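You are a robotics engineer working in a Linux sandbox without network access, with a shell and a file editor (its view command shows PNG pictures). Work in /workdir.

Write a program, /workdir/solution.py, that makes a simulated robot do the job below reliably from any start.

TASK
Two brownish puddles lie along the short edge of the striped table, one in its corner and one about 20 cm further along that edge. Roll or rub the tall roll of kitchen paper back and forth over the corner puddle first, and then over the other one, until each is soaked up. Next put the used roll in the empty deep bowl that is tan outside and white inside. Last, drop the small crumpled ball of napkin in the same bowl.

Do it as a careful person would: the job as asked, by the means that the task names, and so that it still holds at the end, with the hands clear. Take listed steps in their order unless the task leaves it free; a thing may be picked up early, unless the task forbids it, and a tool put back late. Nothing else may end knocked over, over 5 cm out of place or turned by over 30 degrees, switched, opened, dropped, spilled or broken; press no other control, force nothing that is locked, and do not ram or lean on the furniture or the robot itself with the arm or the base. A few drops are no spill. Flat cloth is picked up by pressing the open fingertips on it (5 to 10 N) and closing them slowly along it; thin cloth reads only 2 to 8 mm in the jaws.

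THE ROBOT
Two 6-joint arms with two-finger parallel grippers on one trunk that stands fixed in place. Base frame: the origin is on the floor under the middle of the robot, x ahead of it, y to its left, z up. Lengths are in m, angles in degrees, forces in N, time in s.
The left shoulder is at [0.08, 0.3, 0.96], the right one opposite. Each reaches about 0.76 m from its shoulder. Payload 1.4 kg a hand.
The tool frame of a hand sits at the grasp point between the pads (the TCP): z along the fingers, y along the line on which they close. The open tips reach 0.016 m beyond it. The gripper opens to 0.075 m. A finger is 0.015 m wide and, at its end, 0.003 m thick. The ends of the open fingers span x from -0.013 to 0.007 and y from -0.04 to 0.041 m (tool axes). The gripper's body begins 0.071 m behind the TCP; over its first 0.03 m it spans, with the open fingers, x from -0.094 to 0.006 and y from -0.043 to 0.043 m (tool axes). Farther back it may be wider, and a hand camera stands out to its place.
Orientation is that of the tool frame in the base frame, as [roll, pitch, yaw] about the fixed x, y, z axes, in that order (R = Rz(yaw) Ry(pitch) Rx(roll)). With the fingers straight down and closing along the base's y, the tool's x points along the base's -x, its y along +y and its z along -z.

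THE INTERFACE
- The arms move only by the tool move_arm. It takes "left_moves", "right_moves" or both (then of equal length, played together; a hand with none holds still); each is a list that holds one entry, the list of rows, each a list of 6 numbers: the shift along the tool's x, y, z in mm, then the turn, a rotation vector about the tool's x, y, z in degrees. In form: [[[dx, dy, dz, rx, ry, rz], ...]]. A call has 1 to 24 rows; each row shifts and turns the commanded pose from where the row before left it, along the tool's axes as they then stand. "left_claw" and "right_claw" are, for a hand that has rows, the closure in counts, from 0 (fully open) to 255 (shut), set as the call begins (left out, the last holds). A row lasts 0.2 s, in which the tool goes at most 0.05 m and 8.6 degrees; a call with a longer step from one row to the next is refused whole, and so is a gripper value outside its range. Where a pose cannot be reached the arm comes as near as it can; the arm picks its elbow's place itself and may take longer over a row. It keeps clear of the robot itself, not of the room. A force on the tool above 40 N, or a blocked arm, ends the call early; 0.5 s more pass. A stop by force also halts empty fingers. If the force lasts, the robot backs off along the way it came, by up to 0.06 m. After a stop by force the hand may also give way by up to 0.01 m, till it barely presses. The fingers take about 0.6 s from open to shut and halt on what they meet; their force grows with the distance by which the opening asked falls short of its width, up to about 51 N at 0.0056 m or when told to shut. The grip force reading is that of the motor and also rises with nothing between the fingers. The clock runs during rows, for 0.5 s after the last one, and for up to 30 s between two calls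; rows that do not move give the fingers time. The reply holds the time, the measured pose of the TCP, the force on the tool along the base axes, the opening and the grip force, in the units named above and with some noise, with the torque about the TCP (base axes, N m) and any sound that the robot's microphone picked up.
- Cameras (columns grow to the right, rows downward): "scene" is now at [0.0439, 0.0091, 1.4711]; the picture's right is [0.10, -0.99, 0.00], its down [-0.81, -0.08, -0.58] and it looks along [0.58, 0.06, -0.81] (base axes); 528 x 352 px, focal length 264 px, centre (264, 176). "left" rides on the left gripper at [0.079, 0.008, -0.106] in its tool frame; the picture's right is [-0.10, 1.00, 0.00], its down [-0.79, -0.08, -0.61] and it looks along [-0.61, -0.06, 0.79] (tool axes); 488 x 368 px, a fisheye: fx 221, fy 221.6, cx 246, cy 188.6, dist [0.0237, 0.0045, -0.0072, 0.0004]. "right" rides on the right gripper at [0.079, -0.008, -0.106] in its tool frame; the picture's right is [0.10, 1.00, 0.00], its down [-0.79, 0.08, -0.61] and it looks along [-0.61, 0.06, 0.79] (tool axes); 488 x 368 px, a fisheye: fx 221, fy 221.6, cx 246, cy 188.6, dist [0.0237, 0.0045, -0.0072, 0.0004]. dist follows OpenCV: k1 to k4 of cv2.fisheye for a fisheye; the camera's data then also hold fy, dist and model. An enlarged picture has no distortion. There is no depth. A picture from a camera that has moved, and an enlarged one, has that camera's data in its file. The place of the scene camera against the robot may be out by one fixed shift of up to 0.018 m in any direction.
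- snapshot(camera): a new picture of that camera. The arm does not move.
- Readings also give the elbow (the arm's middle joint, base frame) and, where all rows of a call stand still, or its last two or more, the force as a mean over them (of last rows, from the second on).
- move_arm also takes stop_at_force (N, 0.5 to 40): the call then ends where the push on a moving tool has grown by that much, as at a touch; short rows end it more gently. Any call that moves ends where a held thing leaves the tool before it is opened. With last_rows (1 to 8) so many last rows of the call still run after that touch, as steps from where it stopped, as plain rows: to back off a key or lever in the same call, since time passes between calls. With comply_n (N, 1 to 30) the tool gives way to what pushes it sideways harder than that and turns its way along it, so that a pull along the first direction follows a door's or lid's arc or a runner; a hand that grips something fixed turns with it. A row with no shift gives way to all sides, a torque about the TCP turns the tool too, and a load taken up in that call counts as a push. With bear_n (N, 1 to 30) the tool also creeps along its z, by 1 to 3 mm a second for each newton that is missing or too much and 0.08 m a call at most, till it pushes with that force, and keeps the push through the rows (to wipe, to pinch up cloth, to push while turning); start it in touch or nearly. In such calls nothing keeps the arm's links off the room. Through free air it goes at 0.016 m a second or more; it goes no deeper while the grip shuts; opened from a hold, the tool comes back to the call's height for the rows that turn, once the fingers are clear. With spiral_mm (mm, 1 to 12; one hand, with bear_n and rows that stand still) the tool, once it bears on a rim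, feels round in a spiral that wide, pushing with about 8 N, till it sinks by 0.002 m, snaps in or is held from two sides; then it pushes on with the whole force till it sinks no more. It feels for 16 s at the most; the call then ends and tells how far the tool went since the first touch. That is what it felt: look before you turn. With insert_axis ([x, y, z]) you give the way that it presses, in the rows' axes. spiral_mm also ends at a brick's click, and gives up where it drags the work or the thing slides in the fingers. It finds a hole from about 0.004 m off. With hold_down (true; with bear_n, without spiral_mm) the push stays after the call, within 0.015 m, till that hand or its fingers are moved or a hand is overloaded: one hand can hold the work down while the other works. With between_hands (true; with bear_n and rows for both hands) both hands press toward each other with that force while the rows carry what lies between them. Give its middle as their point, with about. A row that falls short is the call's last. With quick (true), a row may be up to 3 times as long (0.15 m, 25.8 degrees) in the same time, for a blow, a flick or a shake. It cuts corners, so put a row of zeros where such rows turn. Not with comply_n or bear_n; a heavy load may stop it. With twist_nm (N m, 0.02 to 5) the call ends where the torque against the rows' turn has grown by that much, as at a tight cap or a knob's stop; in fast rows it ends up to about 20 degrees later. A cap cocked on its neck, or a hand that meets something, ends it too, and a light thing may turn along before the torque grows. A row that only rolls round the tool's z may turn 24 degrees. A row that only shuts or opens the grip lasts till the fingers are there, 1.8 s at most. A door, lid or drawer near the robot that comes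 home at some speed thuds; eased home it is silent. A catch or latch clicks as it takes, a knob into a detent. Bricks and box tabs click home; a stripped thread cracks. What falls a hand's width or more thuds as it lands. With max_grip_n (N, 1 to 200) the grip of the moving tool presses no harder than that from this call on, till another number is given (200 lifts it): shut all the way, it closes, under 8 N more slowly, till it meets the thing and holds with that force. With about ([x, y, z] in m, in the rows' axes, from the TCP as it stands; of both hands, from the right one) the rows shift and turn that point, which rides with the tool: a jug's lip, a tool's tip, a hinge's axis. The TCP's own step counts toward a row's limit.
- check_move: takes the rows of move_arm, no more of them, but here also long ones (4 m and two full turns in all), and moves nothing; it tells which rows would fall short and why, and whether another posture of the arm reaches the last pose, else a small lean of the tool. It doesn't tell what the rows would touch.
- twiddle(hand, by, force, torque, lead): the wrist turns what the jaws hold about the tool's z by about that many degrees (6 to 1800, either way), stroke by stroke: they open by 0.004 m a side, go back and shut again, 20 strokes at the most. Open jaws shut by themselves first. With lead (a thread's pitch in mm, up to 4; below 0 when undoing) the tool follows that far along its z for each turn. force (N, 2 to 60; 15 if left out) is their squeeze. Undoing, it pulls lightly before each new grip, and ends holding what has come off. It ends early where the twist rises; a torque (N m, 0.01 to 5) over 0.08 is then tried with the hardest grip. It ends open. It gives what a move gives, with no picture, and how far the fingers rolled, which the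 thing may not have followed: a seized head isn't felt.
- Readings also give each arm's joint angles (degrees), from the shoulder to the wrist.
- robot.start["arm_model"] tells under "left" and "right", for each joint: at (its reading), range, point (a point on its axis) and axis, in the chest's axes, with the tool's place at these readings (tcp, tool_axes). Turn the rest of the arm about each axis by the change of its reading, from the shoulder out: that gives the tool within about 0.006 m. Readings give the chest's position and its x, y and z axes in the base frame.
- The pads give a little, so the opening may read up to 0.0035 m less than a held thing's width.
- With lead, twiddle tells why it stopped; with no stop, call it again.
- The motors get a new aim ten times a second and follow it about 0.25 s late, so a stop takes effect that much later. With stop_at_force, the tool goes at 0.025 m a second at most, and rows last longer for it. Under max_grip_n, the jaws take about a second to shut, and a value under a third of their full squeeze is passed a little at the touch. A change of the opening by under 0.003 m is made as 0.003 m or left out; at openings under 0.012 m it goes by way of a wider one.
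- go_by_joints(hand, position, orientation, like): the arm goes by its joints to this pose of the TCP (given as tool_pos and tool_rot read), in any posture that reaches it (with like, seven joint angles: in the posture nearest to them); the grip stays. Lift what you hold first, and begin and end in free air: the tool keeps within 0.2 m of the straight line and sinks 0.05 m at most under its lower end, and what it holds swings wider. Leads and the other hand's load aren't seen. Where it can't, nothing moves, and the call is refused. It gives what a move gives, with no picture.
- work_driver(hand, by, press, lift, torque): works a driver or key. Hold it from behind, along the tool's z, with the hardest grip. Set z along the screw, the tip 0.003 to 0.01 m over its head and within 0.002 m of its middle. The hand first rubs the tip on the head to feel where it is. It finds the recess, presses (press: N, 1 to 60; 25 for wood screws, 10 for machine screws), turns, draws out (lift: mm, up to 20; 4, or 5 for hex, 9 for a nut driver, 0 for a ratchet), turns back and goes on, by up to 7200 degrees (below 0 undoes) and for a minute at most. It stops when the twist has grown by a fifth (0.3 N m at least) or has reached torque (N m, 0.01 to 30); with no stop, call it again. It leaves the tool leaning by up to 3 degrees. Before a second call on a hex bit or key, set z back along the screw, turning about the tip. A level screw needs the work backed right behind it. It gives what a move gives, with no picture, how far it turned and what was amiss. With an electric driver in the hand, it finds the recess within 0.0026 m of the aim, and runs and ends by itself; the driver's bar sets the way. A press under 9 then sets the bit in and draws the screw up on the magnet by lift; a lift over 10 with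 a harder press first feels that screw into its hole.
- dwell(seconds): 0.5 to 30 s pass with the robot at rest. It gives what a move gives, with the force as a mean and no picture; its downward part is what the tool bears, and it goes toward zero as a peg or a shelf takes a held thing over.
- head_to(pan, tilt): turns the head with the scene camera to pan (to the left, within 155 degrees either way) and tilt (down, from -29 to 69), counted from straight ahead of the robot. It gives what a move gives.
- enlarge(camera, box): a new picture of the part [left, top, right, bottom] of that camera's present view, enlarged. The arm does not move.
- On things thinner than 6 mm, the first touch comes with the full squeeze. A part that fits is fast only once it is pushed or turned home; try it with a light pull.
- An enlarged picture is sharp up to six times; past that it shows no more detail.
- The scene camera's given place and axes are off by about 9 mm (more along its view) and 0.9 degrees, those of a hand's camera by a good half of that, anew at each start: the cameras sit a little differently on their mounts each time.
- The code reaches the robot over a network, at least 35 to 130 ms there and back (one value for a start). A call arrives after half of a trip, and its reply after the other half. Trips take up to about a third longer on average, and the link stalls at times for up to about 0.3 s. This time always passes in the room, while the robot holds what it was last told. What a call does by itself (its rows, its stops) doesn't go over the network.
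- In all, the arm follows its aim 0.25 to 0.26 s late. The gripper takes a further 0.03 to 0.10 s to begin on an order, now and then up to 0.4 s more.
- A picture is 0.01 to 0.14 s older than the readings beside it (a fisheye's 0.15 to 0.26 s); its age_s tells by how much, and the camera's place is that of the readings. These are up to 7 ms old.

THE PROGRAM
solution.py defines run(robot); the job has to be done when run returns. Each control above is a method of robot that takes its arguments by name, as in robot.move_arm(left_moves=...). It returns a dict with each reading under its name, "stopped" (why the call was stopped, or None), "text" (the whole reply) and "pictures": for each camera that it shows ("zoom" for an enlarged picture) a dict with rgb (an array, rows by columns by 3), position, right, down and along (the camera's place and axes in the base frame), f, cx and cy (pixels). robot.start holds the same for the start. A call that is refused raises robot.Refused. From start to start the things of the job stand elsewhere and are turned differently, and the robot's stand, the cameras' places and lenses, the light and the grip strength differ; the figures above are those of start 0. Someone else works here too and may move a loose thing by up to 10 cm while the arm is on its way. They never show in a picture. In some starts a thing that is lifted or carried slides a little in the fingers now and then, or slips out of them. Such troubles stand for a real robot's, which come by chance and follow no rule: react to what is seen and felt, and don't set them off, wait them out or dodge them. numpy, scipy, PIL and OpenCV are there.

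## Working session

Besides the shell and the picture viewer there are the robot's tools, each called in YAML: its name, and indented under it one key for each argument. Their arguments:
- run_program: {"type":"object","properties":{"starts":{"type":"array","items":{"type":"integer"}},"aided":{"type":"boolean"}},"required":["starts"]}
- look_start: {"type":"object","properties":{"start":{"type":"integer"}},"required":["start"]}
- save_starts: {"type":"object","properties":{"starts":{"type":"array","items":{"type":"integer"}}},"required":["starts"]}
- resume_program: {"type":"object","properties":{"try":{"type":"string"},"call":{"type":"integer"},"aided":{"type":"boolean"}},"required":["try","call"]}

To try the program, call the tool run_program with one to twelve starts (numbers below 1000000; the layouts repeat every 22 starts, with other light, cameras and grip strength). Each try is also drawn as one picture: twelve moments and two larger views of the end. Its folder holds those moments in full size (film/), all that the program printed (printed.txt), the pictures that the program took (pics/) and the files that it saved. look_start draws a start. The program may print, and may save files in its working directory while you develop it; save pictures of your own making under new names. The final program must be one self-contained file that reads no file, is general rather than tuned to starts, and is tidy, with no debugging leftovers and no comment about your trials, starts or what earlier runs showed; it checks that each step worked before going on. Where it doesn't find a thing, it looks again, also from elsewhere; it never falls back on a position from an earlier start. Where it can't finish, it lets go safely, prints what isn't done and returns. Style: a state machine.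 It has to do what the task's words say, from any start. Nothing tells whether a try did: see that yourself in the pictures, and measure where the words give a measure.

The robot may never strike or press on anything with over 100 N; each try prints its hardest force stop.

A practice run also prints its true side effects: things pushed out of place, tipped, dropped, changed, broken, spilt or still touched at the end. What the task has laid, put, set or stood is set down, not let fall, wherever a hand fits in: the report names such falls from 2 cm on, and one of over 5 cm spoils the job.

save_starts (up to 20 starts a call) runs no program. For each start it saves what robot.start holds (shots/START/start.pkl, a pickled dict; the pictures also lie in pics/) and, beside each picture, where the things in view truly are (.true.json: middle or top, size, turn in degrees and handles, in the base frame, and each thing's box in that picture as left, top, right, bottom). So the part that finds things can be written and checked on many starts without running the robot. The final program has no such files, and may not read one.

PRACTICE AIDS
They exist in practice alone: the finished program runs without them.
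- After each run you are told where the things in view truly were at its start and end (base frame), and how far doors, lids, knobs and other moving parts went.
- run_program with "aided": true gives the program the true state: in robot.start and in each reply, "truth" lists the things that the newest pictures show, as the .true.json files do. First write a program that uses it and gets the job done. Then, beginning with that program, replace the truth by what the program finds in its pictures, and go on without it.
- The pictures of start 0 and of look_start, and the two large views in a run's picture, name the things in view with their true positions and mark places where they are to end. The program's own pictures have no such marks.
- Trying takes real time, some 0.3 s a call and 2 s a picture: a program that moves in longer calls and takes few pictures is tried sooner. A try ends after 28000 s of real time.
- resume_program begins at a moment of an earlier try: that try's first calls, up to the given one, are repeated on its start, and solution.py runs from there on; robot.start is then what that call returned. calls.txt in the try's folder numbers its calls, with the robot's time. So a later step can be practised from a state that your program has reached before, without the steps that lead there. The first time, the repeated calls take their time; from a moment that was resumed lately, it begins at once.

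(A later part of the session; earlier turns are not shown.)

```bash
cd /workdir && cat src/hands.py
```

```text
# ---- Moves among the things ----

# A shallow grip on the roll's end stays short of its flap. A deep one needs the flap to point away from the hand.
GRIP_PITCH, SHALLOW, DEEP, DEEPEST, FLAP_AWAY = 28, 0.017, 0.032, 0.042, 18
FULL_GRIP, GENTLE_GRIP = 200, 12  # newtons; a hard squeeze would shoot the ball out of the fingers
PARKED = np.array([0.33, 0.42, 1.08]), tool_frame(25, 50)
# The clear part of the table, counted from the corner puddle, and the height of what stands around it.
CLEAR_LOW, CLEAR_HIGH, CLUTTER_HEIGHT = np.array([-0.09, -0.485]), np.array([0.43, 0.07]), 0.11


def bowl_distance(points, bowl):
    """How far points lie from the bowl's wall."""
    local = np.stack([np.linalg.norm(points[..., :2] - bowl[:2], axis=-1) - BOWL_FOOT_RADIUS,
                      points[..., 2] - TABLE_Z], -1)
    wall = np.array([BOWL_RADIUS - BOWL_FOOT_RADIUS, BOWL_HEIGHT])
    return np.linalg.norm(local - np.clip(local @ wall / (wall @ wall), 0, 1)[..., None] * wall, axis=-1)


def room_in_bowl(points, bowl):
    """How far points lie inside the bowl's wall, or inside a funnel over its rim."""
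    radius = np.interp(points[..., 2] - TABLE_Z, [0, BOWL_HEIGHT, 1], [BOWL_FOOT_RADIUS, BOWL_RADIUS, 1])
    return radius - 0.003 - np.linalg.norm(points[..., :2] - bowl[:2], axis=-1)


def roll_frame(yaw, lean=0.0):
    """Axes of a roll whose top leans back, against yaw."""
    return turn([0, 0, yaw]) @ turn([0, -lean, 0])


def best_of(plans):
    """Of plans that each begin with their merit, the rest of the best one."""
    return max(plans, key=lambda plan: plan[0])[1:]


class Handling:
    """The left arm's moves among the things on the table."""

    def __init__(self, robot):
        self.arm = Arm(robot, "left")
        self.bowl = self.napkin = self.puddles = None
        self.roll = None  # the roll while it is out of the hand
        self.hold = None  # the roll while it is held, in the tool frame
        self.roll_sighting = None  # the scene camera's last view of the roll, with the roll as it fits that
        self.deep_misses = 0

    @property
    def held(self):
        return self.hold.carried_to(self.arm.position, self.arm.axes)

    @property
    def hold_pitch(self):
        """The hand's pitch at which the held roll hangs upright."""
        return np.degrees(np.arctan2(-self.hold.axis[2], -self.hold.axis[0]))

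    @property
    def hold_depth(self):
        """How far the fingers reach over the held roll's end."""
        return self.hold.end @ self.hold.axis + 0.008

    @property
    def work_depth(self):
        return DEEP if self.deep_misses < 3 else SHALLOW

    def suits_work(self, roll, axes, slack=38):
        """Whether a hand with these axes stands rightly to the roll and its flap for the grip to work with."""
        pitch = np.degrees(np.arctan2(-roll.axis @ axes[:, 2], -roll.axis @ axes[:, 0]))
        return abs(pitch - GRIP_PITCH) < 9 and (self.work_depth == SHALLOW
                                                or abs(roll.flap_bearing(axes) - FLAP_AWAY) < slack)

    @property
    def firm(self):
        """Whether the roll sits at the right angle and deep enough in the fingers to work with."""
        return (self.suits_work(self.hold, np.eye(3), 45)
                and 0.68 * self.work_depth < self.hold_depth < self.work_depth + 0.014)

    def in_bowl(self, roll):
        return np.linalg.norm(flat(roll.centre - self.bowl)) < BOWL_RADIUS

    def carry_pose(self, place, height, frame):
        """The pose that brings the held roll's foot over place, its lowest point at this height above the table."""
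        axis = self.hold.axis
        left = unit(np.array([0.0, 1.0, 0.0]) - axis * axis[1])
        axes = frame @ np.array([np.cross(left, axis), left, axis])
        position = place - axes @ (self.hold.centre - axis * HALF_ROLL)
        return position + UP * (height - self.hold.carried_to(position, axes).lowest), axes

    def upright_over(self, place, height, aside=0.0):
        return self.carry_pose(place, height, roll_frame(self.arm.heading(place) + aside))

    def clearance(self, position, axes, ignore=()):
        """The least room between the hand, with the roll if it holds it, and the things around."""
        middles, radii = self.arm.hull(position, axes)
        room = [middles[:, 2] - radii - TABLE_Z + 0.012]
        if self.hold and "roll" not in ignore:
            roll = self.hold.carried_to(position, axes)
            middles = np.vstack([middles, roll.along(0.085, 7), roll.flap_edge])
            radii = np.r_[radii, [ROLL_RADIUS + 0.003] * 7, [0.002] * 7]
        if self.roll and "roll" not in ignore:
            room.append(self.roll.distance(middles) - radii)
        if self.bowl is not None:
            room.append(bowl_distance(middles, self.bowl) - radii)
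        if self.napkin is not None and "napkin" not in ignore:
            room.append(np.linalg.norm(middles - self.napkin, axis=1) - radii - NAPKIN_RADIUS)
        if self.puddles is not None:
            x, y, z = (middles - self.puddles[0]).T
            room.append(np.maximum(np.minimum(CLEAR_HIGH[0] - x, y - CLEAR_LOW[1]), z - CLUTTER_HEIGHT) + 0.02 - radii)
        return np.concatenate(room).min()

    def path_room(self, poses):
        """The least room on the straight way through these poses; below 0 also where the arm doesn't reach."""
        room = 1.0
        for (a, a_axes), (b, b_axes) in zip(poses[:-1], poses[1:]):
            swing = turn_of(a_axes.T @ b_axes)
            for share in np.linspace(0, 1, 2 + int(np.linalg.norm(b - a) / 0.02 + np.linalg.norm(swing) / 8))[1:]:
                pose = a + share * (b - a), a_axes @ turn(share * swing)
                room = min(room, self.clearance(*pose), 0.04 + 10 * self.arm.spare(*pose))
                if self.hold:
                    room = min(room, self.hold.carried_to(*pose).lowest)
        return room

    def travel(self, position, axes, step=0.025):
        """Goes to a pose by the plainest way that keeps clear of things."""
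        arm = self.arm
        start, goal = arm.aim, arm.within_reach(position, axes)

        def drawn(pose, back, up):
            return arm.within_reach(pose[0] - back * level_way(arm.heading(pose[0])) + up * UP, pose[1])

        ways = [[goal]]
        for back, up in ((0, 0.04), (0.05, 0.02), (0.04, 0.08), (0.12, 0.05), (0.08, 0.15), (0.16, 0.15)):
            ways += [[drawn(goal, back, up), goal], [drawn(start, back, up), goal],
                     [drawn(start, back, up), drawn(goal, back, up), goal]]
        wanted = min(0.04, self.path_room([start, start]), self.path_room([goal, goal])) - 0.004
        rooms = []
        for way in ways:
            rooms.append(self.path_room([start] + way))
            if rooms[-1] >= wanted:
                break
        if max(rooms) < max(wanted - 0.005, 0.01): print('  tight way', round(max(rooms), 3), round(wanted, 3))  # DEBUG
        arm.follow(ways[int(np.argmax(rooms))], step=step)

    def rise(self, height, way=UP):
        arm = self.arm
        arm.move(*arm.within_reach(arm.position + height * way, arm.axes), step=0.012)

    def sink(self, depth, up=UP, step=0.004):
        """Moves the hand against up by depth; returns True as soon as it bears on something."""
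        arm, stalled = self.arm, 0
        goal = arm.position @ up - depth
        while arm.position @ up > goal + 0.0015:
            before = arm.position
            arm.shift(-step * up)
            stalled = stalled + 1 if (before - arm.position) @ up < 0.45 * step else 0
            if stalled == 2:
                return True
        return False

    def close_on(self, least_gap, most_gap, force):
        """Shuts the fingers; whether they hold something of this width, which is watched from then on."""
        self.arm.grip(255, max_grip_n=force)
        holds = least_gap < self.arm.gap < most_gap
        self.arm.least_gap = least_gap if holds else -1.0
        return holds

    def open_hand(self):
        self.hold, self.arm.least_gap = None, -1.0
        self.arm.grip(0)

    def look_from_above(self, place, back, height, pitch):
        yaw = self.arm.heading(place)
        self.travel(place - back * level_way(yaw) + height * UP, tool_frame(yaw, pitch), step=0.03)
        return self.arm.look()

    def calibrate_wrist(self):
        """Finds the wrist's offsets from the bowl's rim, which is level and of known height.

        Returns the rim's middle as the hand's camera sees it, or None."""
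        arm, sightings = self.arm, []
        local = self.look_from_above(self.bowl, 0.18, 0.29, 55).seen_from(arm.position, arm.axes)
        for bend in range(-9, 10, 3):
            position, axes = arm.bent(*arm.reading, bend, 0)
            view = local.carried_to(position, axes)
            foot, _ = find_bowl(view, self.bowl[:2] - 0.08, self.bowl[:2] + 0.08)
            rim, axis, fit = fit_rim(view, foot, depth=0.012, tilt=3)
            sightings.append((fit, (rim - position) @ axes, axis @ axes))
        fit, rim, axis = max(sightings, key=lambda sighting: sighting[0])
        print('  rim fits', np.round([s[0] for s in sightings], 2)); keep('hbowl', local.carried_to(arm.position, arm.axes), self)  # DEBUG
        if fit < 0.3:
            return None

        def misses(offsets):
            arm.calibrate(*offsets)
            return np.r_[(arm.position[2] + arm.axes[2] @ rim - RIM_Z) / 0.002, np.degrees(arm.axes[:2] @ axis) / 1.5]

        arm.calibrate(*least_squares(misses, [0.0, 0.0]).x)
        return arm.position + arm.axes @ rim

    def plan_grip(self):
        """The best shallow grip on an end of the roll, or None.

        Returns the roll with its axis toward that end, the hand's pose, and its offset before it closes in."""
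        lying, plans = self.roll.axis[2] < 0.3, []
        grips = [(pitch, 0) for pitch in range(-14, 61 if lying else GRIP_PITCH + 1, 2)]
        grips += [(pitch, 180) for pitch in range(20, 61, 4) if lying]
        for axis in [self.roll.axis, -self.roll.axis][:1 + lying]:
            roll = Roll(self.roll.centre, axis, self.roll.flap)
            ahead = level_way(self.arm.heading(roll.end)) - UP * (1 - axis[2])
            ahead = unit(ahead - axis * (axis @ ahead))
            for aside, (pitch, spin), past in product(range(-60, 61, 12), grips, (0.002, -0.004)):
                frame = np.column_stack([ahead, np.cross(axis, ahead), axis]) @ turn([0, 0, aside])
                lift = (0.007 - past * np.sin(np.radians(pitch))) / np.cos(np.radians(pitch)) - SHALLOW
                point, axes = roll.end + frame @ [past, 0, lift], frame @ tool_frame(0, pitch, spin)
                hover = frame @ ([-0.06, 0, 0] if lying else [0, 0, 0.04])
                spare = min(self.arm.spare(point + share * hover, axes) for share in (0, 0.75))
                if spare < -0.01:
                    continue
                room = min(self.clearance(point + share * hover, axes, ["roll"]) for share in (0, 1))
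                merit = (8000 * (min(spare, 0.002) + min(room, 0.015)) + 2000 * past
                         - abs(pitch - GRIP_PITCH) - 0.3 * spin)
                if not lying:
                    merit += (30 * self.suits_work(roll, axes, 20) - 0.3 * abs(aside)
                              - 0.5 * abs(wrap(roll.flap_bearing(axes) - FLAP_AWAY)))
                if room > 0.003:
                    plans.append((merit, roll, point, axes, hover))
        return best_of(plans) if plans else None

    def grasp_roll(self, roll, point, axes, hover):
        """Brings the open fingers over the roll's end under the hand camera's eye and shuts them."""
        arm, standing, sightings = self.arm, roll.axis[2] == 1, [self.roll_sighting]
        print('  plan', roll.axis, axes[:, 2], 'pitch', round(np.degrees(np.arctan2(-roll.axis @ axes[:, 2], -roll.axis @ axes[:, 0]))), 'spare', round(arm.spare(point, axes), 3))  # DEBUG
        self.travel(point + 1.3 * hover - 0.05 * axes[:, 2], axes)
        for back in (0.05, 0.0):
            arm.settle(*arm.within_reach(point + hover - back * axes[:, 2], axes))
            view = arm.look()
            keep('near', view, self, roll, roll.end, 0.004, 1 if standing else 4)  # DEBUG
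            seen, fit = fit_roll(view, roll, roll.end, 0.004, 1 if standing else 4)
            print('  near', seen.end, np.degrees(seen.axis - roll.axis), round(fit, 2))  # DEBUG
            if fit < 0.18:
                return False
            swing = np.eye(3) if standing else turn(np.degrees(np.cross(roll.axis, seen.axis)))
            point, axes, hover = seen.end + swing @ (point - roll.end), swing @ axes, swing @ hover
            roll = Roll(seen.end - swing @ roll.axis * HALF_ROLL, swing @ roll.axis)
            sightings.append((view, seen))
        if standing:
            self.roll = roll = Roll(roll.centre, UP, find_flap(sightings, self.roll.flap))
            print('  flap err', tflap(self, roll), 'bearing', round(roll.flap_bearing(axes)))  # DEBUG
        up, deep = unit(hover), standing and self.suits_work(roll, axes)
        arm.shift(point + 0.65 * hover - arm.position, step=0.008)
        arm.trim(point + 0.65 * hover)
        self.sink(0.32 * hover @ up, up)
        arm.trim(point + up * ((arm.position - point) @ up))
        point = point - deep * (self.work_depth - SHALLOW) * up
        self.sink((arm.position - point) @ up, up)
        print('  sunk', deep, ((arm.position - point) * 1000).round(1)); tr(arm)  # DEBUG
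        if (arm.position - point) @ up > 0.008 or not self.close_on(0.035, 0.056 if deep else 0.07, FULL_GRIP):
            self.deep_misses += deep
            self.open_hand()
            self.rise(1.25 + 0.4 * deep, hover)
            return False
        self.hold, self.roll = roll.seen_from(arm.position, arm.axes), None
        print('  hold', (self.hold.centre*1000).round(1), arm.gap)  # DEBUG
        return True

    def check_hold(self):
        """Sees with the hand's camera whether the roll has slid in the fingers; True if it sits firmly."""
        view = self.arm.look()
        keep('hold', view, self)  # DEBUG
        slide = rim_shift(view.seen_from(self.arm.position, self.arm.axes), self.hold, DEEPEST - self.hold_depth)
        self.hold.centre = self.hold.centre + slide * self.hold.axis
        print('  check hold', round(slide * 1000), 'pitch', round(self.hold_pitch), 'depth', round(1000 * self.hold.end @ self.hold.axis + 8), self.firm, 'err', ((self.held.centre - ttrue(self, 'kitchen roll')) * 1000).round())  # DEBUG
        return self.firm

    def lift_roll(self, height=0.06):
        self.rise(height - self.held.lowest)

    def touch_down(self, place, aside=0.0):
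        """From above a place, brings the held roll upright onto the table."""
        self.arm.move(*self.upright_over(place, 0.024, aside), step=0.01)
        return self.sink(0.05)

    def plan_turn(self, place):
        """How far to turn the hand aside when it stands the roll at a place, so that the flap points away."""
        def merit(aside):
            pose = self.upright_over(place, 0.02, aside)
            short = min(self.arm.spare(*pose) - 0.012, self.clearance(*pose) - 0.025, 0)
            return 5000 * short - 0.1 * abs(aside) - abs(wrap(self.hold.flap_bearing(np.eye(3)) + aside - FLAP_AWAY))

        return max(range(-60, 61, 5), key=merit)

    def let_roll_go(self):
        self.arm.shift(0.004 * UP)
        self.roll = self.held
        self.open_hand()
        self.rise(0.07)

    def plan_laying(self):
        """The pose that lays the held roll, level as it is, crosswise and near."""
        arm, roll, plans = self.arm, self.held, []
        for x, y, yaw in grid(np.arange(0.03, 0.2, 0.03), np.arange(-0.24, 0.0, 0.04), np.arange(-90, 91, 10)):
            swing = turn([0, 0, yaw])
            end = flat(self.puddles[0]) + [x, y, roll.end[2]]
            pose = end + swing @ (arm.position - roll.end), swing @ arm.axes
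            ends = self.hold.carried_to(*pose).along(HALF_ROLL, 2)
            inside = np.min(np.minimum((ends - self.puddles[0])[:, 0] - 0.02, -(ends - self.puddles[0])[:, 1]))
            room = min(inside + 0.02, self.clearance(*pose), arm.spare(*pose) + 0.015, 0.02)
            plans.append((10 * room - np.linalg.norm((ends - arm.base)[:, :2], axis=1).max(), *pose))
        return best_of(plans)

    def rub(self, tracks):
        """Rubs the roll's foot back and forth across the fingers, on tracks given by middle and half length."""
        arm, first = self.arm, self.off_bowl(tracks[0][0])
        self.travel(*self.upright_over(first, 0.05))
        if not self.check_hold():
            return False
        touched = self.touch_down(first)
        if touched:
            frame, table, extra = roll_frame(arm.heading(first)), self.held.lowest, 0.0
            height = self.hold.carried_to(*arm.aim).lowest
            print('  touched', round(table, 4), round(height, 4), 'true z', ttrue(self, 'kitchen roll')[2])  # DEBUG
            for (middle, half), sides in product(tracks, ([0], [1, -1], [1, -1, 0])):
                extra = np.clip(extra + self.held.lowest - table, 0, 0.014)  # presses on where the foot has risen
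                ends = [self.off_bowl(middle + frame[:, 1] * half * side) for side in sides]
                arm.follow([self.carry_pose(end, height - extra, frame) for end in ends], step=0.012)
            print('  extra', round(extra * 1000))  # DEBUG
        self.lift_roll()
        return touched

    def off_bowl(self, place):
        """The place, moved out to where an upright roll stays clear of the bowl."""
        way = flat(place - self.bowl)
        return place + unit(way) * max(0.0, BOWL_RADIUS + ROLL_RADIUS + 0.012 - np.linalg.norm(way))

    def plan_pinch(self, ball):
        """The room that the arm has to spare when it takes the ball, and its best pose for that."""
        plans, ignore = [], ["napkin", "roll"] if self.hold else ["napkin"]
        for aside, pitch in grid([0, -15, 15, -30, 30, -45, 45, -60], np.arange(42, 71, 4)):
            yaw = self.arm.heading(ball) + aside
            point, axes = flat(ball) - 0.005 * level_way(yaw) + UP * (TABLE_Z + 0.022), tool_frame(yaw, pitch)
            poses = [(point + rise * UP, axes) for rise in (0.004, 0.04)]
            margin = min(min(self.arm.spare(*pose), self.clearance(*pose, ignore) - 0.006) for pose in poses)
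            plans.append((min(margin, 0.012) + 2e-5 * (pitch - 0.5 * abs(aside)), margin, point, axes))
        return best_of(plans)

    def rake_pose(self, ball, pull, gap, aside, least_lean):
        """The pose that sets the roll's foot behind the ball, as upright as the reach allows.

        Where the arm is too short, the foot comes to lie on the ball. Also returns how far beside its line."""
        for lean in range(least_lean, 52, 3):
            frame = roll_frame(self.arm.heading(ball) + aside, lean)
            axis = frame[:, 2]
            normal = unit(pull - UP * (pull @ axis) / axis[2])
            on_axis = ball - normal * (ROLL_RADIUS + NAPKIN_RADIUS + gap)
            foot = on_axis + axis * (TABLE_Z + 0.011 + ROLL_RADIUS * np.hypot(*axis[:2]) - on_axis[2]) / axis[2]
            wanted, axes = self.carry_pose(foot, 0.011, frame)
            if self.arm.spare(wanted + 0.03 * UP, axes) > 0.004:
                break
        position, axes = self.arm.within_reach(wanted, axes)
        body = Roll(self.hold.centre, self.hold.axis)
        while body.carried_to(position, axes).distance(ball) < NAPKIN_RADIUS - 0.004:
            position = position + 0.002 * UP
        return position, axes, abs(np.cross(position - wanted, pull)[2])

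    def plan_rake(self):
        """The poses of the best short pull on the ball that keeps clear of the bowl, and where it leaves the ball."""
        def worth(place):
            apart = np.linalg.norm(flat(place - self.bowl))
            return 0.5 * min(self.plan_pinch(place)[0], 0.014) + 0.2 * min(apart, 0.2) + 0.8 * min(apart, 0.17)

        ball, plans, now = self.napkin, [], worth(self.napkin)
        for veer, length in grid([0, 15, 30, 45, 60, 80], [0.035, 0.06]):
            pull = level_way(self.arm.heading(ball) + 180 - veer)
            after = ball + pull * length
            gain = worth(after) - now
            for aside, lean in ((0, 0), (-15, 0), (-30, 0), (-45, 0), (-30, 24), (-50, 24), (-50, 36)):
                *first, beside = self.rake_pose(ball, pull, 0.014, aside, lean)
                poses = [first] + [self.rake_pose(ball + pull * length * third / 3, pull, 0.0, aside, lean)[:2]
                                   for third in (1, 2, 3)]
                room = min(self.clearance(*pose, ["napkin"]) for pose in poses)
                perch = self.hold.carried_to(*first).lowest
                merit = (0.5 * min(room, 0.04) + gain - perch - 2 * beside
                         + 2e-5 * (aside - veer - 2 * lean) - 0.01 * length)
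                if room > 0.009 and beside < 0.012:
                    plans.append((merit, poses, after))
        if plans: print('  rake', (best_of(plans)[1] - ball).round(3))  # DEBUG
        return best_of(plans) if plans else None

    def rake(self, poses, after):
        """Draws the ball nearer with the roll's foot."""
        arm, (position, axes), planned = self.arm, poses[0], self.hold.centre
        self.travel(position + 0.06 * UP, axes)
        if not self.check_hold():
            return
        poses = [(point + frame @ (planned - self.hold.centre), frame) for point, frame in poses]
        position = poses[0][0]
        arm.settle(position + 0.03 * UP, axes)
        arm.shift(-0.02 * UP, step=0.008)
        arm.trim(position)
        for (old, old_axes), (new, new_axes) in zip(poses[:-1], poses[1:]):
            arm.move(arm.aim[0] + new - old, new_axes @ old_axes.T @ arm.aim[1], step=0.006, angle=3)
            arm.trim(new, 0.003)
        self.napkin = after
        self.lift_roll(0.07)

    def stow_pose(self, height):
        """The pose in which the held roll, its foot at this height, and the hand have most room at the bowl."""
        plans, offsets = [], np.vstack([np.zeros(3), ring([0.008, 0.016, 0.024], 12)])
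        for lean in range(0, 46, 3):
            position, axes = self.carry_pose(self.bowl, height, roll_frame(self.arm.heading(self.bowl), lean))
            points, (middles, radii) = self.hold.carried_to(position, axes).points(0), self.arm.hull(position, axes)
            rooms = np.minimum(room_in_bowl(points + offsets[:, None], self.bowl).min(1),
                               (bowl_distance(middles + offsets[:, None], self.bowl) - radii).min(1))
            for offset, room in zip(offsets, rooms):
                short = min(self.arm.spare(position + offset + 0.015 * UP, axes) - 0.006, 0)
                merit = min(room, 0.03) + 5 * short - 1e-4 * lean - 0.2 * np.linalg.norm(offset)
                plans.append((merit, position + offset, axes))
        return best_of(plans)

    def lower_into_bowl(self, most):
        """Lowers the roll till it bears; where that is higher than most, draws it out again and returns False."""
        arm = self.arm
        poses = [self.stow_pose(height) for height in (0.15, 0.11, 0.07, 0.005)]
        poses[-1:] = [(poses[-1][0] + rise * UP, poses[-1][1]) for rise in (0.04, 0.024)]
        for pose in poses:
            arm.glide(*pose)
            print('     off', ((self.held.along(HALF_ROLL, 2) - self.hold.carried_to(*pose).along(HALF_ROLL, 2)) * 1000).round().ravel())  # DEBUG
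        rests = self.sink(0.045) and self.held.lowest < most
        print('  in bowl', rests, round(self.held.lowest, 3), 'err', ((self.held.centre - ttrue(self, 'kitchen roll')) * 1000).round())  # DEBUG
        if not rests:
            arm.follow(poses[2::-1], step=0.008)
        return rests

    def draw_out_of_bowl(self):
        self.arm.shift(0.015 * UP, step=0.008)
        for height in (0.04, 0.08, 0.12, 0.17):
            self.arm.glide(*self.stow_pose(height))

    def pinch_napkin(self):
        """From above the ball, lowers the fingers round it and shuts them."""
        arm = self.arm
        _, point, axes = self.plan_pinch(self.napkin)
        LOGMOVES.append(point)  # DEBUG
        arm.settle(*arm.within_reach(point + 0.04 * UP, axes))
        arm.shift(-0.018 * UP, step=0.008)
        if self.sink(arm.position[2] - point[2]):
            point = flat(point) + UP * arm.position[2]
        arm.trim(point, 0.002)
        LOGMOVES.clear(); tr(arm, 'crumpled napkin')  # DEBUG
        pinched = self.close_on(0.006, 0.06, GENTLE_GRIP)
        if pinched:
            self.napkin = None
        else:
            self.open_hand()
        self.rise(0.08)
        return pinched

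    def drop_pose(self):
        """The pose from which the ball falls into the freest part of the bowl."""
        plans = []
        for spot in self.bowl + ring([0.03, 0.045, 0.06], 18):
            shaft = spot + np.outer([0.09, 0.13, 0.17], UP)
            free = min(self.roll.distance(shaft).min(), room_in_bowl(shaft[1], self.bowl))
            for height, pitch in grid([0.16, 0.19, 0.23], np.arange(0, 51, 10)):
                point, axes = spot + height * UP, tool_frame(self.arm.heading(spot), pitch)
                room, spare = self.clearance(point, axes), self.arm.spare(point, axes)
                merit = 10 * min(spare, 0.004) + 2 * min(room, 0.012) + 0.3 * min(room, 0.03) + free - 0.1 * height
                plans.append((merit, point, axes))
        return best_of(plans)
```

```bash
cd /workdir && cat src/rollfit.py src/find.py src/napkin.py
```

```text
# ---- Fitting the roll to a picture ----

def contrast(a, b):
    difference = a - b
    return np.sqrt(dot(difference, difference)) / (np.maximum(a, b) @ np.full(3, 1 / 3, np.float32) + 25)


def body_outline(eye):
    """A roll's edges as seen from eye (in the roll's frame, z along it).

    Returns points, outward directions, and where plain paper lies for some way inside the edge."""
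    distance = np.maximum(np.hypot(eye[..., 0], eye[..., 1]), 1.05 * ROLL_RADIUS)
    facing, graze = np.arctan2(eye[..., 1], eye[..., 0]), np.arccos(ROLL_RADIUS / distance)
    along = np.array([0.08, 0.25, 0.42, 0.58, 0.72, 0.82, 0.87, 0.91, 0.95])
    along = np.r_[-along, along] * HALF_ROLL
    steps = np.linspace(-0.93, 0.93, 14)
    points, outward, plain = [], [], []
    for sign in (-1, 1):
        angle = facing + sign * graze + 0 * along
        normal = np.stack([np.cos(angle), np.sin(angle), 0 * angle], -1)
        points.append(ROLL_RADIUS * normal + along[:, None] * UP)
        outward.append(normal)
        plain.append(np.ones(angle.shape, bool))
    for sign in (-1, 1):
        face_shown = sign * eye[..., 2] > HALF_ROLL
        angle = facing + np.where(face_shown, np.pi + steps * (np.pi - graze), steps * graze)
        normal = np.stack([np.cos(angle), np.sin(angle), 0 * angle], -1)
        rim = (ROLL_RADIUS - 0.001) * normal + sign * UP * HALF_ROLL
        square = unit(np.cross(np.cross(UP, normal), rim - eye))
        points.append(rim)
        outward.append(square * np.sign(dot(square, normal + sign * UP))[..., None])
        plain.append(np.broadcast_to(~face_shown, angle.shape))
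    return np.concatenate(points, 1), np.concatenate(outward, 1), np.concatenate(plain, 1)


def core_outline(eye):
    """The edge of the core's opening on the end nearer to eye: points, directions into it, and whether it shows."""
    angle = np.arctan2(eye[..., 1], eye[..., 0]) + np.arange(10) * np.pi / 5
    normal = np.stack([np.cos(angle), np.sin(angle), 0 * angle], -1)
    rim = CORE_RADIUS * normal + np.sign(eye[..., 2:]) * UP * HALF_ROLL
    square = unit(np.cross(np.cross(UP, normal), rim - eye))
    slant = (np.abs(eye[..., 2]) - HALF_ROLL) / np.linalg.norm(rim - eye, axis=-1)
    return rim, -square * np.sign(dot(square, normal))[..., None], slant > 0.3


def flap_outline(eye):
    """The free edges of the roll's loose sheet, as body_outline gives those of the roll."""
    ends = [[FLAP_OUT, FLAP_WIDTH * y, 0.004 + z * FLAP_LENGTH / 2] for z in (-1, 1) for y in (0.3, 0.5, 0.7, 0.88)]
    points = np.array(ends + [[FLAP_OUT, FLAP_WIDTH, 0.004 + z * FLAP_LENGTH / 2] for z in np.linspace(-0.9, 0.9, 8)])
    outward = np.array([[0, 0, -1.0]] * 4 + [[0, 0, 1.0]] * 4 + [[0, 1.0, 0]] * 8)
    square = unit(np.cross(np.cross(outward, [1.0, 0, 0]), points - eye))
    return points + 0 * eye, square * np.sign(dot(square, outward) + 1e-9)[..., None]


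def beside_body(eye, points):
    """How far the lines of sight to these points pass from the roll's body."""
    rays = points - eye
    level = np.maximum(dot(rays[..., :2], rays[..., :2]), 1e-9)
    share = -dot(eye[..., :2], rays[..., :2]) / level
    nearest = eye + rays * share[..., None]
    aside = np.hypot(nearest[..., 0], nearest[..., 1])
    chord = np.sqrt(np.maximum(ROLL_RADIUS ** 2 - aside ** 2, 0) / level)
    over = np.abs(nearest[..., 2]) - chord * np.abs(rays[..., 2]) - HALF_ROLL
    return np.maximum(aside - ROLL_RADIUS, over * np.sqrt(level / dot(rays, rays)))


def roll_outline(origin, centres, frames):
    """Edges of rolls with their loose sheets: points, outward directions, which show, which border plain paper."""
    eye = np.einsum("ni,nij->nj", origin - centres, frames)[:, None]
    body, body_out, plain = body_outline(eye)
    rays = body - eye
    with np.errstate(divide="ignore", invalid="ignore"):
        crossing = eye + rays * ((FLAP_OUT - eye[..., :1]) / rays[..., :1])
    body_free = ~((np.abs(crossing[..., 1] - FLAP_WIDTH / 2) < FLAP_WIDTH / 2 + 0.008)
                  & (np.abs(crossing[..., 2] - 0.004) < FLAP_LENGTH / 2 + 0.002))
    flap, flap_out = flap_outline(eye)
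    flap_free = beside_body(eye, flap) > 0.003
    core, core_out, core_free = core_outline(eye)
    back = frames.transpose(0, 2, 1)
    return (centres[:, None] + np.concatenate([body, flap, core], 1) @ back,
            np.concatenate([body_out, flap_out, core_out], 1) @ back,
            np.concatenate([body_free, flap_free, core_free], 1),
            np.concatenate([plain, np.ones_like(flap_free), np.zeros_like(core_free)], 1))


def paper_map(view):
    """From 0 to 1: how much each pixel looks like plain paper."""
    rgb = view.smooth + 8
    top, low = rgb.max(2), rgb.min(2)
    pale = np.clip((top - 45) / 25, 0, 1) * np.clip((0.55 - (top - low) / top) / 0.12, 0, 1)
    return (pale * np.clip((rgb[..., 0] / rgb[..., 2] - 0.85) / 0.1, 0, 1)).astype(np.float32)


def roll_edges(view, paper, centres, frames, reach):
    """For each edge point of each roll: how well the picture bears it out, and whether it counts."""
    points, outward, free, plain = roll_outline(view.origin, centres, frames)
    pixels, out = view.outline(points, outward)
    steps = reach, -reach, -reach - 3, -2 * reach - 5
    outside, inside, deep, deeper = (view.colours(pixels + step * out) for step in steps)
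    is_paper = view.colours(pixels - (reach + 1) * out, paper)
    uneven = np.where(plain, saturate(contrast(deep, deeper), 0.25), 0.1)
    edge = saturate(contrast(inside, outside), 0.25) * is_paper - uneven
    return edge + 0.15 * (is_paper - 1) - 0.05, free & view.shows(pixels)


def search(score, size, rounds=9, count=1000):
    """Cross-entropy search over parameters that are standard normal beforehand."""
    random = np.random.default_rng(0)
    samples = random.normal(size=(6 * count, size))
    for step in range(rounds):
        values = score(samples, step / (rounds - 1))
        elite = samples[np.argsort(-values)[:40]]
        spread = np.linalg.cholesky(np.cov(elite.T) + 1e-6 * np.eye(size))
        samples = np.repeat(elite, count // 40, 0)
        samples = np.vstack([elite, samples + 0.6 * random.normal(size=samples.shape) @ spread.T])
    return elite[0]


def fit_roll(view, guess, pivot, spread, tilt):
    """The roll near a guess (spread in m, tilt in degrees about pivot), and how well it fits."""
    paper, centre, axis = paper_map(view), guess.centre, guess.axis
    first, second = across(axis)
    lever = (centre - pivot) @ axis

    def poses(x):
        axes = unit(axis + np.radians(tilt) * (x[:, 3:4] * first + x[:, 4:5] * second))
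        side = x[:, 5:6] * first + x[:, 6:7] * second
        side = unit(side - axes * dot(axes, side)[:, None])
        return centre + spread * x[:, :3] + lever * (axes - axis), np.stack([side, np.cross(axes, side), axes], -1)

    def score(x, progress):
        x[:, 5:] = unit(x[:, 5:])
        edges, counted = roll_edges(view, paper, *poses(x), reach=4.0 - 2.7 * progress)
        return (edges * counted).sum(1) / 60 - 0.005 * dot(x[:, :5], x[:, :5])

    centres, frames = poses(search(score, 7)[None])
    edges, counted = roll_edges(view, paper, centres, frames, 1.5)
    fit_roll.last = centres, frames  # DEBUG
    return Roll(centres[0], frames[0, :, 2], guess.flap), float((edges * counted).sum() / max(counted.sum(), 25))


def likeness(view, points):
    """A picture's logarithm, how far each pixel's hue is from that at these points, and how steeply it changes."""
    log = np.log(view.smooth + 10)
    hue = log - log.mean(2, keepdims=True)
    own = np.median(view.colours(view.project(points), hue), 0)
    slope = np.hypot(cv2.Sobel(log, -1, 1, 0), cv2.Sobel(log, -1, 0, 1)).mean(2) / 8
    return log, np.linalg.norm(hue - own, axis=2), slope


def flap_scores(view, roll):
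    """Ways in which the roll's flap may stick out, and how well a picture bears out each."""
    frames = np.column_stack([*across(roll.axis), roll.axis]) @ turn(np.outer(np.arange(360), UP))
    eye = ((view.origin - roll.centre) @ frames)[:, None]
    log, off_hue, slope = likeness(view, roll.along(0.07, 30))
    plain = ramp(off_hue, 0.16, 0.08) * ramp(slope, 0.05, 0.02)
    sheet = grid([FLAP_OUT], np.linspace(0.1, 1, 10) * FLAP_WIDTH, np.linspace(-0.065, 0.07, 24)) + 0 * eye
    points = roll.centre + sheet @ frames.transpose(0, 2, 1)
    pixels, apart = view.project(points), beside_body(eye, sheet)
    shown = view.shows(pixels)
    facing = np.abs(unit(sheet - eye)[..., 0])
    face = ((2 * view.colours(pixels, plain) - 1) * (apart > 0.003) * facing * shown).sum(1) / (shown.sum(1) + 20)

    points, pixels, shown, apart = (part[:, -24:] for part in (points, pixels, shown, apart))
    out = unit(view.project(points + 1e-3 * roll.axis) - pixels)[..., ::-1] * [1.5, -1.5]
    step = view.colours(pixels + out, log) - view.colours(pixels - out, log)
    in_front = shown & (apart < -0.004) & (dot(sheet[:, -24:, :2], eye[..., :2]) > ROLL_RADIUS ** 2)
    shading = np.abs((step.mean(2) * in_front).sum(1)) / (in_front.sum(1) + 1)
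    inside = np.maximum(view.colours(pixels + 3 * out, plain), view.colours(pixels - 3 * out, plain))
    border = (saturate(np.linalg.norm(step, axis=2), 0.25) * inside - 0.3) * (apart > 0.003) * shown
    edge = ((saturate(shading, 0.1) - 0.45) * in_front.sum(1) + 0.6 * border.sum(1)) / (shown.sum(1) + 2)
    return frames @ unit([FLAP_OUT, FLAP_WIDTH, 0]), maximum_filter1d(face + edge, 13, mode="wrap")


def find_flap(sightings, expected=(0, 0, 0)):
    """The way in which the flap sticks out, from pictures, each with the roll as it fits that one.

    The expected way decides where the roll hides its flap."""
    ways, scores = zip(*(flap_scores(view, roll) for view, roll in sightings))
    score = sum(gaussian_filter1d(np.mean(scores, 0), width, mode="wrap") / width for width in (4, 30))
    return ways[-1][np.argmax(score + 0.011 * np.exp(5 * (ways[-1] @ expected - 1)))]


def rim_shift(view, hold, most):
    """How far, up to most, the held roll's end lies beyond its place along its axis (all in the tool frame)."""
    angles, shifts = np.radians(np.linspace(-35, 35, 9)), np.arange(-0.04, min(most, 0.02), 0.0005)
    arc = (np.outer(ROLL_RADIUS * np.cos(angles), np.cross(hold.axis, [0, 1, 0]))
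           + np.outer(np.sin(angles), [0, 0.026, 0]))
    points = hold.end + arc + shifts[:, None, None] * hold.axis
    _, off_hue, slope = likeness(view, points[:30].reshape(-1, 3))
    pixels = view.project(points)
    paper = ramp(view.colours(pixels, off_hue), 0.22, 0.1).mean(1)
    edge = np.minimum(np.median(view.colours(pixels, slope), 1), 0.15)
    return shifts[np.argmax(np.cumsum(paper - 0.6) + 60 * edge)]


# ---- Finding things in pictures ----

def places(low, high, step, heights=(TABLE_Z,)):
    return grid(np.arange(low[0], high[0], step), np.arange(low[1], high[1], step), heights)


def mean_at(view, image, centres, offsets, weight=None, least=1.0):
    """The weighted mean of an image over a pattern of points about each of many places.

    Where less than the least share of the pattern has weight, the mean falls toward 0."""
    pixels = view.project((centres[:, None] + offsets).astype(np.float32))
    weights = view.shows(pixels) * (1.0 if weight is None else view.colours(pixels, weight))
    return (view.colours(pixels, image) * weights).mean(1) / np.maximum(weights.mean(1), least)


def covered(view, solids):
    """An image that is 1 where convex things, each given by points, stand in the picture."""
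    mask = np.zeros(view.rgb.shape[:2], np.uint8)
    for points in solids:
        ahead = points[(points - view.origin) @ view.axes[:, 2] > 0.02]
        if len(ahead) > 2:
            cv2.fillConvexPoly(mask, cv2.convexHull(np.clip(view.project(ahead), -9999, 9999).astype(np.int32)), 1)
    return mask.astype(np.float32)


def opened(mask, size):
    """A mask without its specks and lines of less than this size."""
    return cv2.morphologyEx(mask.astype(np.uint8), cv2.MORPH_OPEN, np.ones((size, size))) > 0


def bowl_solid(bowl):
    return flat(bowl) + np.vstack([ring([BOWL_FOOT_RADIUS + 0.005], 24, TABLE_Z),
                                   ring([BOWL_RADIUS + 0.005], 24, TABLE_Z + BOWL_HEIGHT)])


def find_bowl(view, low, high, solids=()):
    """The bowl that is tan outside and white inside: about the middle of its foot, and how well it fits."""
    red, green, blue = np.moveaxis(view.smooth + 8, 2, 0)
    white = ramp(np.maximum(red, green) / blue, 1.42, 1.25) * ramp(blue / red, 1.4, 1.25) * ramp(green, 40, 60)
    tan = ramp(red / green, 1.2, 1.32) * ramp(green / blue, 1.1, 1.3)
    facing = unit(flat(view.origin) - flat((np.array(low) + high) / 2))
    wall = np.array([turn([0, 0, angle]) @ facing * (BOWL_FOOT_RADIUS + 0.24 * z) + z * UP
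                     for angle in (-40, -20, 0, 20, 40) for z in (0.02, 0.04, 0.06)])
    free, feet = 1 - covered(view, solids), places(low, high, 0.008)
    fits = (mean_at(view, white, feet, ring([BOWL_RADIUS - 0.014], 40, BOWL_HEIGHT), free, 0.4)
            - mean_at(view, white, feet, ring([BOWL_RADIUS + 0.014], 40, BOWL_HEIGHT), free, 0.4)
            + mean_at(view, white, feet, ring([0.03, 0.06], 8, BOWL_HEIGHT), free, 0.3)
            + mean_at(view, tan, feet, wall, free, 0.3)) / 3
    return feet[np.argmax(fits)], float(fits.max())


def fit_rim(view, foot, solids=(), depth=0.0, tilt=0.0):
    """The middle and the axis of the bowl's rim, from about where its foot is, and how well they fit.

    The rim may seem to lie off its height by about depth along the line of sight, and to slope by about tilt."""
    free, light, rim = 1 - covered(view, solids), np.log(view.smooth[..., 2] + 8), foot + BOWL_HEIGHT * UP
    ways, circle = np.array([[0.006, 0, 0], [0, 0.006, 0], depth * unit(rim - view.origin)]), ring([1.0], 48)

    def edges(x, reach):
        spokes = unit(circle - UP * (np.radians(tilt) * x[:, 3:] @ circle[:, :2].T)[..., None])
        inner, outer = (view.project((rim + x[:, :3] @ ways)[:, None] + (BOWL_LIP_RADIUS + step) * spokes)
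                        for step in (-reach, reach))
        edge = np.tanh(2 * (view.colours(inner, light) - view.colours(outer, light)))
        return (edge * view.colours(inner, free) * view.shows(inner)).mean(1)

    best = search(lambda x, progress: edges(x, 0.005 - 0.004 * progress) - 0.002 * dot(x, x), 5, 12, 600)
    return rim + best[:3] @ ways, unit(np.r_[np.radians(tilt) * best[3:], 1]), float(edges(best[None], 0.002)[0])


def find_standing_roll(view, low, high):
    """The likeliest upright roll, and how well it fits: a pale ring about a dark core, over a pale body."""
    paper, light = paper_map(view), np.log(view.smooth[..., 1] + 10)
    centres = places(low, high, 0.005, [TABLE_Z + HALF_ROLL])
    body = np.vstack([ring([0.022], 4, z) for z in (-0.07, -0.035, 0, 0.035)])
    top, core = ring([0.025], 12, HALF_ROLL), ring([0.006], 4, HALF_ROLL)
    hole = mean_at(view, light, centres, top) - mean_at(view, light, centres, core)
    score = mean_at(view, paper, centres, top) * mean_at(view, paper, centres, body) * np.minimum(hole, 1.5)
    return Roll(centres[np.argmax(score)], UP), float(score.max())


def find_lying_roll(view, low, high, solids):
    """The likeliest roll that lies on the table, and how well it fits: a long patch of plain paper."""
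    light = np.log(view.smooth[..., 2] + 10)
    slope = np.hypot(cv2.Sobel(light, -1, 1, 0), cv2.Sobel(light, -1, 0, 1)) / 8
    plain = paper_map(view) * ramp(slope, 0.06, 0.025) * (1 - covered(view, solids))
    centres, found = places(low, high, 0.008, [TABLE_Z + ROLL_RADIUS]), []
    patch = grid(np.linspace(-0.085, 0.085, 9), np.linspace(-0.02, 0.02, 5), [0])
    for yaw in range(0, 180, 9):
        score = mean_at(view, plain, centres, patch @ turn([0, 0, -yaw]))
        found.append((score.max(), centres[score >= score.max() - 0.02].mean(0), level_way(yaw)))
    fit, centre, axis = max(found, key=lambda entry: entry[0])
    return Roll(centre, axis), float(fit)


class Chart:
    """A picture redrawn as a map of the table, rows along the stripes' length."""

    def __init__(self, view, low, high, step, solids=(), z=TABLE_Z):
        xs, ys = np.arange(low[0], high[0], step), np.arange(low[1], high[1], step)
        self.step, self.points = step, grid(xs, ys, [z]).reshape(len(xs), len(ys), 3)
        pixels = view.project(self.points)
        self.log = np.log(view.colours(pixels) + 5)
        self.seen = view.shows(pixels) & (view.colours(pixels, covered(view, solids)) < 0.5)
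        red, green, blue = np.moveaxis(self.log, 2, 0)
        self.brown = red - green + 0.17 * (blue - green) + 0.07 * red

    def disc(self, outer, inner=0.0):
        count = int(outer / self.step)
        distance = np.hypot(*np.mgrid[-count:count + 1, -count:count + 1]) * self.step
        return ((distance <= outer) & (distance >= inner)).astype(np.float32)

    def mean(self, image, weight, kernel):
        """The weighted mean of an image under a kernel, and the share of the kernel that had weight."""
        total, share = (cv2.filter2D(part.astype(np.float32), -1, kernel / kernel.sum(), borderType=cv2.BORDER_CONSTANT)
                        for part in (image * weight, weight))
        return total / np.maximum(share, 1e-3), share

    def bright(self):
        """Where the map shows the pale stripes, wet or dry, and not the navy ones or their red seams."""
        red, green, blue = np.moveaxis(self.log, 2, 0)
        pale = (green - blue > 0.04) & (red - green < 0.6) & (green > np.quantile(green, 0.8) - 1.35)
        return self.seen & (cv2.erode(pale.astype(np.uint8), np.ones((1, int(0.007 / self.step) | 1))) > 0)


def find_puddles(view, low, high, solids):
    """The two puddles, the corner one first, and how well the weaker one shows."""
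    chart = Chart(view, low, high, 0.002, solids)
    bright = chart.bright()
    dry = np.median(chart.brown[bright])
    wet = ramp(chart.brown - dry, 0.04, 0.09)
    inner, shown = chart.mean(wet, bright, chart.disc(0.044))
    rim = chart.disc(0.07, 0.05)
    outer, around = chart.mean(wet, bright, rim)
    score = (inner - 1.5 * outer) * ramp(shown, 0.2, 0.45) * ramp(around, 0.2, 0.4)
    first = np.unravel_index(np.argmax(score), score.shape)
    apart = np.abs(chart.points - chart.points[first])
    beside = score * (apart[..., 0] < 0.05) * (np.abs(apart[..., 1] - 0.2) < 0.06)
    second = np.unravel_index(np.argmax(beside), score.shape)
    return sorted([chart.points[first], chart.points[second]], key=lambda point: -point[1]), float(beside[second])


def wet_spots(view, puddle, solids):
    """Points 1 mm apart that are still wet about a puddle's place, and the share of that place in view."""
    chart = Chart(view, puddle[:2] - 0.085, puddle[:2] + 0.085, 0.001, solids)
    near = np.linalg.norm(chart.points - puddle, axis=-1) < 0.068
    bright, seen = chart.bright(), cv2.erode(chart.seen.astype(np.uint8), np.ones((15, 15))) > 0
    tint = chart.brown + 0.2 * chart.log[..., 0]  # the same in the light as in the arm's shadow
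    dry = np.quantile(tint[bright & ~near], 0.8) if (bright & ~near).any() else np.inf
    red, blue, brown = (image - median_filter(image, (45, 1), mode="mirror")
                        for image in (chart.log[..., 0], chart.log[..., 2], chart.brown))
    navy = np.median(chart.log[..., 2] - chart.log[..., 0], axis=0) > 0.1
    patches = np.where(navy, (blue < -0.4) & (red < 0.1), bright & ((brown > 0.07) | (tint > dry + 0.035)))
    drops = bright & ~navy & (blue < -0.22) & (blue < red - 0.12)
    wet = opened(seen & near & patches, 4) | opened(seen & near & drops, 3)
    wet_spots.last = chart, wet  # DEBUG
    return chart.points[wet], seen[near].mean()


def find_roll_in_bowl(view, bowl):
    """The roll that stands or leans in the bowl, found by its upper end, and how well it fits."""
    ways, leans, feet = grid(np.arange(0, 360, 6), np.arange(0, 43, 2), [-0.015, 0, 0.015, 0.03, 0.045]).T
    level = np.column_stack([np.cos(np.radians(ways)), np.sin(np.radians(ways)), 0 * ways])
    sine, cosine = np.sin(np.radians(leans))[:, None], np.cos(np.radians(leans))[:, None]
    axes = level * sine + UP * cosine
    tops = bowl - level * feet[:, None] + UP * (0.005 + ROLL_RADIUS * sine) + axes * ROLL_LENGTH
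    faces = np.stack(across(axes), 1)
    light = np.log(view.smooth[..., 1] + 10)
    end, core = (ring(radii, 12)[:, :2] @ faces for radii in ([0.021, 0.029], [0.005, 0.011]))
    hole = mean_at(view, light, tops, end) - mean_at(view, light, tops, core)
    score = mean_at(view, paper_map(view), tops, end) * np.minimum(hole, 2) * (dot(view.origin - tops, axes) > 0)
    best = np.argmax(score)
    return Roll(tops[best] - axes[best] * HALF_ROLL, axes[best]), float(score[best])


def change_in_bowl(before, after, bowl):
    """The largest share of a ball-sized patch in the bowl's mouth that differs between two pictures."""
    step = 0.0015
    mouth = [Chart(view, bowl[:2] - BOWL_RADIUS, bowl[:2] + BOWL_RADIUS, step, z=TABLE_Z + BOWL_HEIGHT)
             for view in (before, after)]
    inside = np.linalg.norm((mouth[0].points - bowl)[..., :2], axis=-1) < BOWL_RADIUS - 0.008
    change = (mouth[1].log - mouth[0].log).mean(2)
    change = ramp(np.abs(change - np.median(change[inside])), 0.03, 0.08) * inside
    return float(mouth[0].mean(change, np.ones_like(change), mouth[0].disc(0.7 * NAPKIN_RADIUS))[0].max())


def find_napkin(view, centres, solids):
    """The likeliest of these places for the crumpled ball, and how well it fits.

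    The ball has the hue of the white stripes, is crinkled, and breaks the coloured stripes."""
    middle = centres.mean(0)
    face = np.array(across(unit(middle - view.origin))) * NAPKIN_RADIUS
    size = np.linalg.norm(view.project(middle + face[0]) - view.project(middle))
    height, width = view.rgb.shape[:2]
    pixels = grid(np.arange(height), np.arange(width))[:, ::-1].reshape(height, width, 2).astype(np.float32)
    log = np.log(cv2.GaussianBlur(view.rgb, (0, 0), max(size / 20, 0.8)) + 10)
    red, green, blue = np.moveaxis(log, 2, 0)
    hue, free = 2 * green - red - blue, 1 - covered(view, solids)

    cloth = view.project(centres[::3, None] + ring([0.03, 0.06], 6)).reshape(-1, 2)
    cloth = cloth[view.shows(cloth) & (view.colours(cloth, free) > 0.5)]
    if len(cloth) < 50:
        return middle, 0.0
    blues = view.colours(cloth, blue)
    white = cloth[blues >= np.quantile(blues, 0.92)]
    hue, green = (image - np.median(view.colours(white, image)) for image in (hue, green))
    paper = ramp(np.abs(hue + 0.015), 0.1, 0.05) * ramp(green, -1.25, -0.85)

    ground = view.on_level(pixels, TABLE_Z).astype(np.float32)
    farther = [view.project(ground + [reach, 0, 0]) for reach in (-0.11, -0.08, -0.055, 0.055, 0.08, 0.11)]
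    weights = [view.colours(at, free) * view.shows(at) for at in farther]
    usual = sum(w * view.colours(at, paper) for w, at in zip(weights, farther)) / np.maximum(sum(weights), 1e-3)
    coloured = ramp(usual, 0.6, 0.3) * (sum(weights) > 0.5)
    along = unit(farther[3] - farther[2] + 1e-6) * max(size / 12, 1)
    crinkle = ramp(np.abs(view.colours(pixels + along, log) - view.colours(pixels - along, log)).mean(2), 0.02, 0.1)
    crinkle = cv2.GaussianBlur(crinkle, (0, 0), size / 8)
    inner, outer = ring([0.25, 0.55, 0.85], 12)[:, :2] @ face, ring([1.25, 1.55], 20)[:, :2] @ face
    breaks = (mean_at(view, paper, centres, inner, free * coloured, 0.25)
              - mean_at(view, paper, centres, outer, free * coloured, 0.25))
    score = (np.maximum(breaks, 0) * mean_at(view, paper, centres, inner, free, 0.6)
             * ramp(mean_at(view, crinkle, centres, inner, free, 0.6), 0.05, 0.45))
    find_napkin.maps = paper, crinkle, paper*coloured  # DEBUG
    best = centres[np.argmax(score)]
    near = (score >= 0.85 * score.max()) & (np.linalg.norm(centres - best, axis=1) < 0.02)
    return centres[near].mean(0), float(score.max())
```

```bash
cd /workdir && grep -n -B8 -A6 TROUBLE runs/040_start215/printed.txt | cut -c1-260; sed -n 134,162p runs/040_start215/calls.txt | cut -c1-260; cat /tmp/peek.py
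```

```text
134 160.8 s enlarge
135 162.3 s move_arm
136 162.4 s snapshot
137 162.5 s enlarge
138 162.8 s enlarge
139 163.2 s enlarge
140 167.9 s move_arm
141 168.7 s move_arm
142 168.8 s snapshot
143 170.5 s move_arm
144 171.3 s go_by_joints
145 173.3 s move_arm
146 176.7 s move_arm
147 176.8 s enlarge
148 178.3 s move_arm
149 178.3 s snapshot
150 178.4 s enlarge
151 178.7 s enlarge
152 179.1 s enlarge
153 183.7 s move_arm
154 184.5 s move_arm
155 184.6 s snapshot
156 185.8 s move_arm
157 186.6 s move_arm
158 187.4 s move_arm
159 188.7 s move_arm
160 189.5 s go_by_joints
161 191.5 s move_arm
162 194.5 s move_arm
import numpy as np
from scipy.spatial.transform import Rotation
def run(robot):
    r = robot.start
    print(r['time_s'], r['left_tool_pos'], r['left_tool_rot'], r['left_finger_gap'], r['left_ft_force'], r.get('stopped'), r.get('sound'))
    r = robot.snapshot(camera='scene')
    for t in r.get('truth', []):
        if t['name'] in ('kitchen roll', 'crumpled napkin'): print(t['name'], t['centre'], t.get('tilt'), t.get('yaw'))
    robot.snapshot(camera='left')
    robot.enlarge(camera='scene', box=[170, 60, 346, 177])
```

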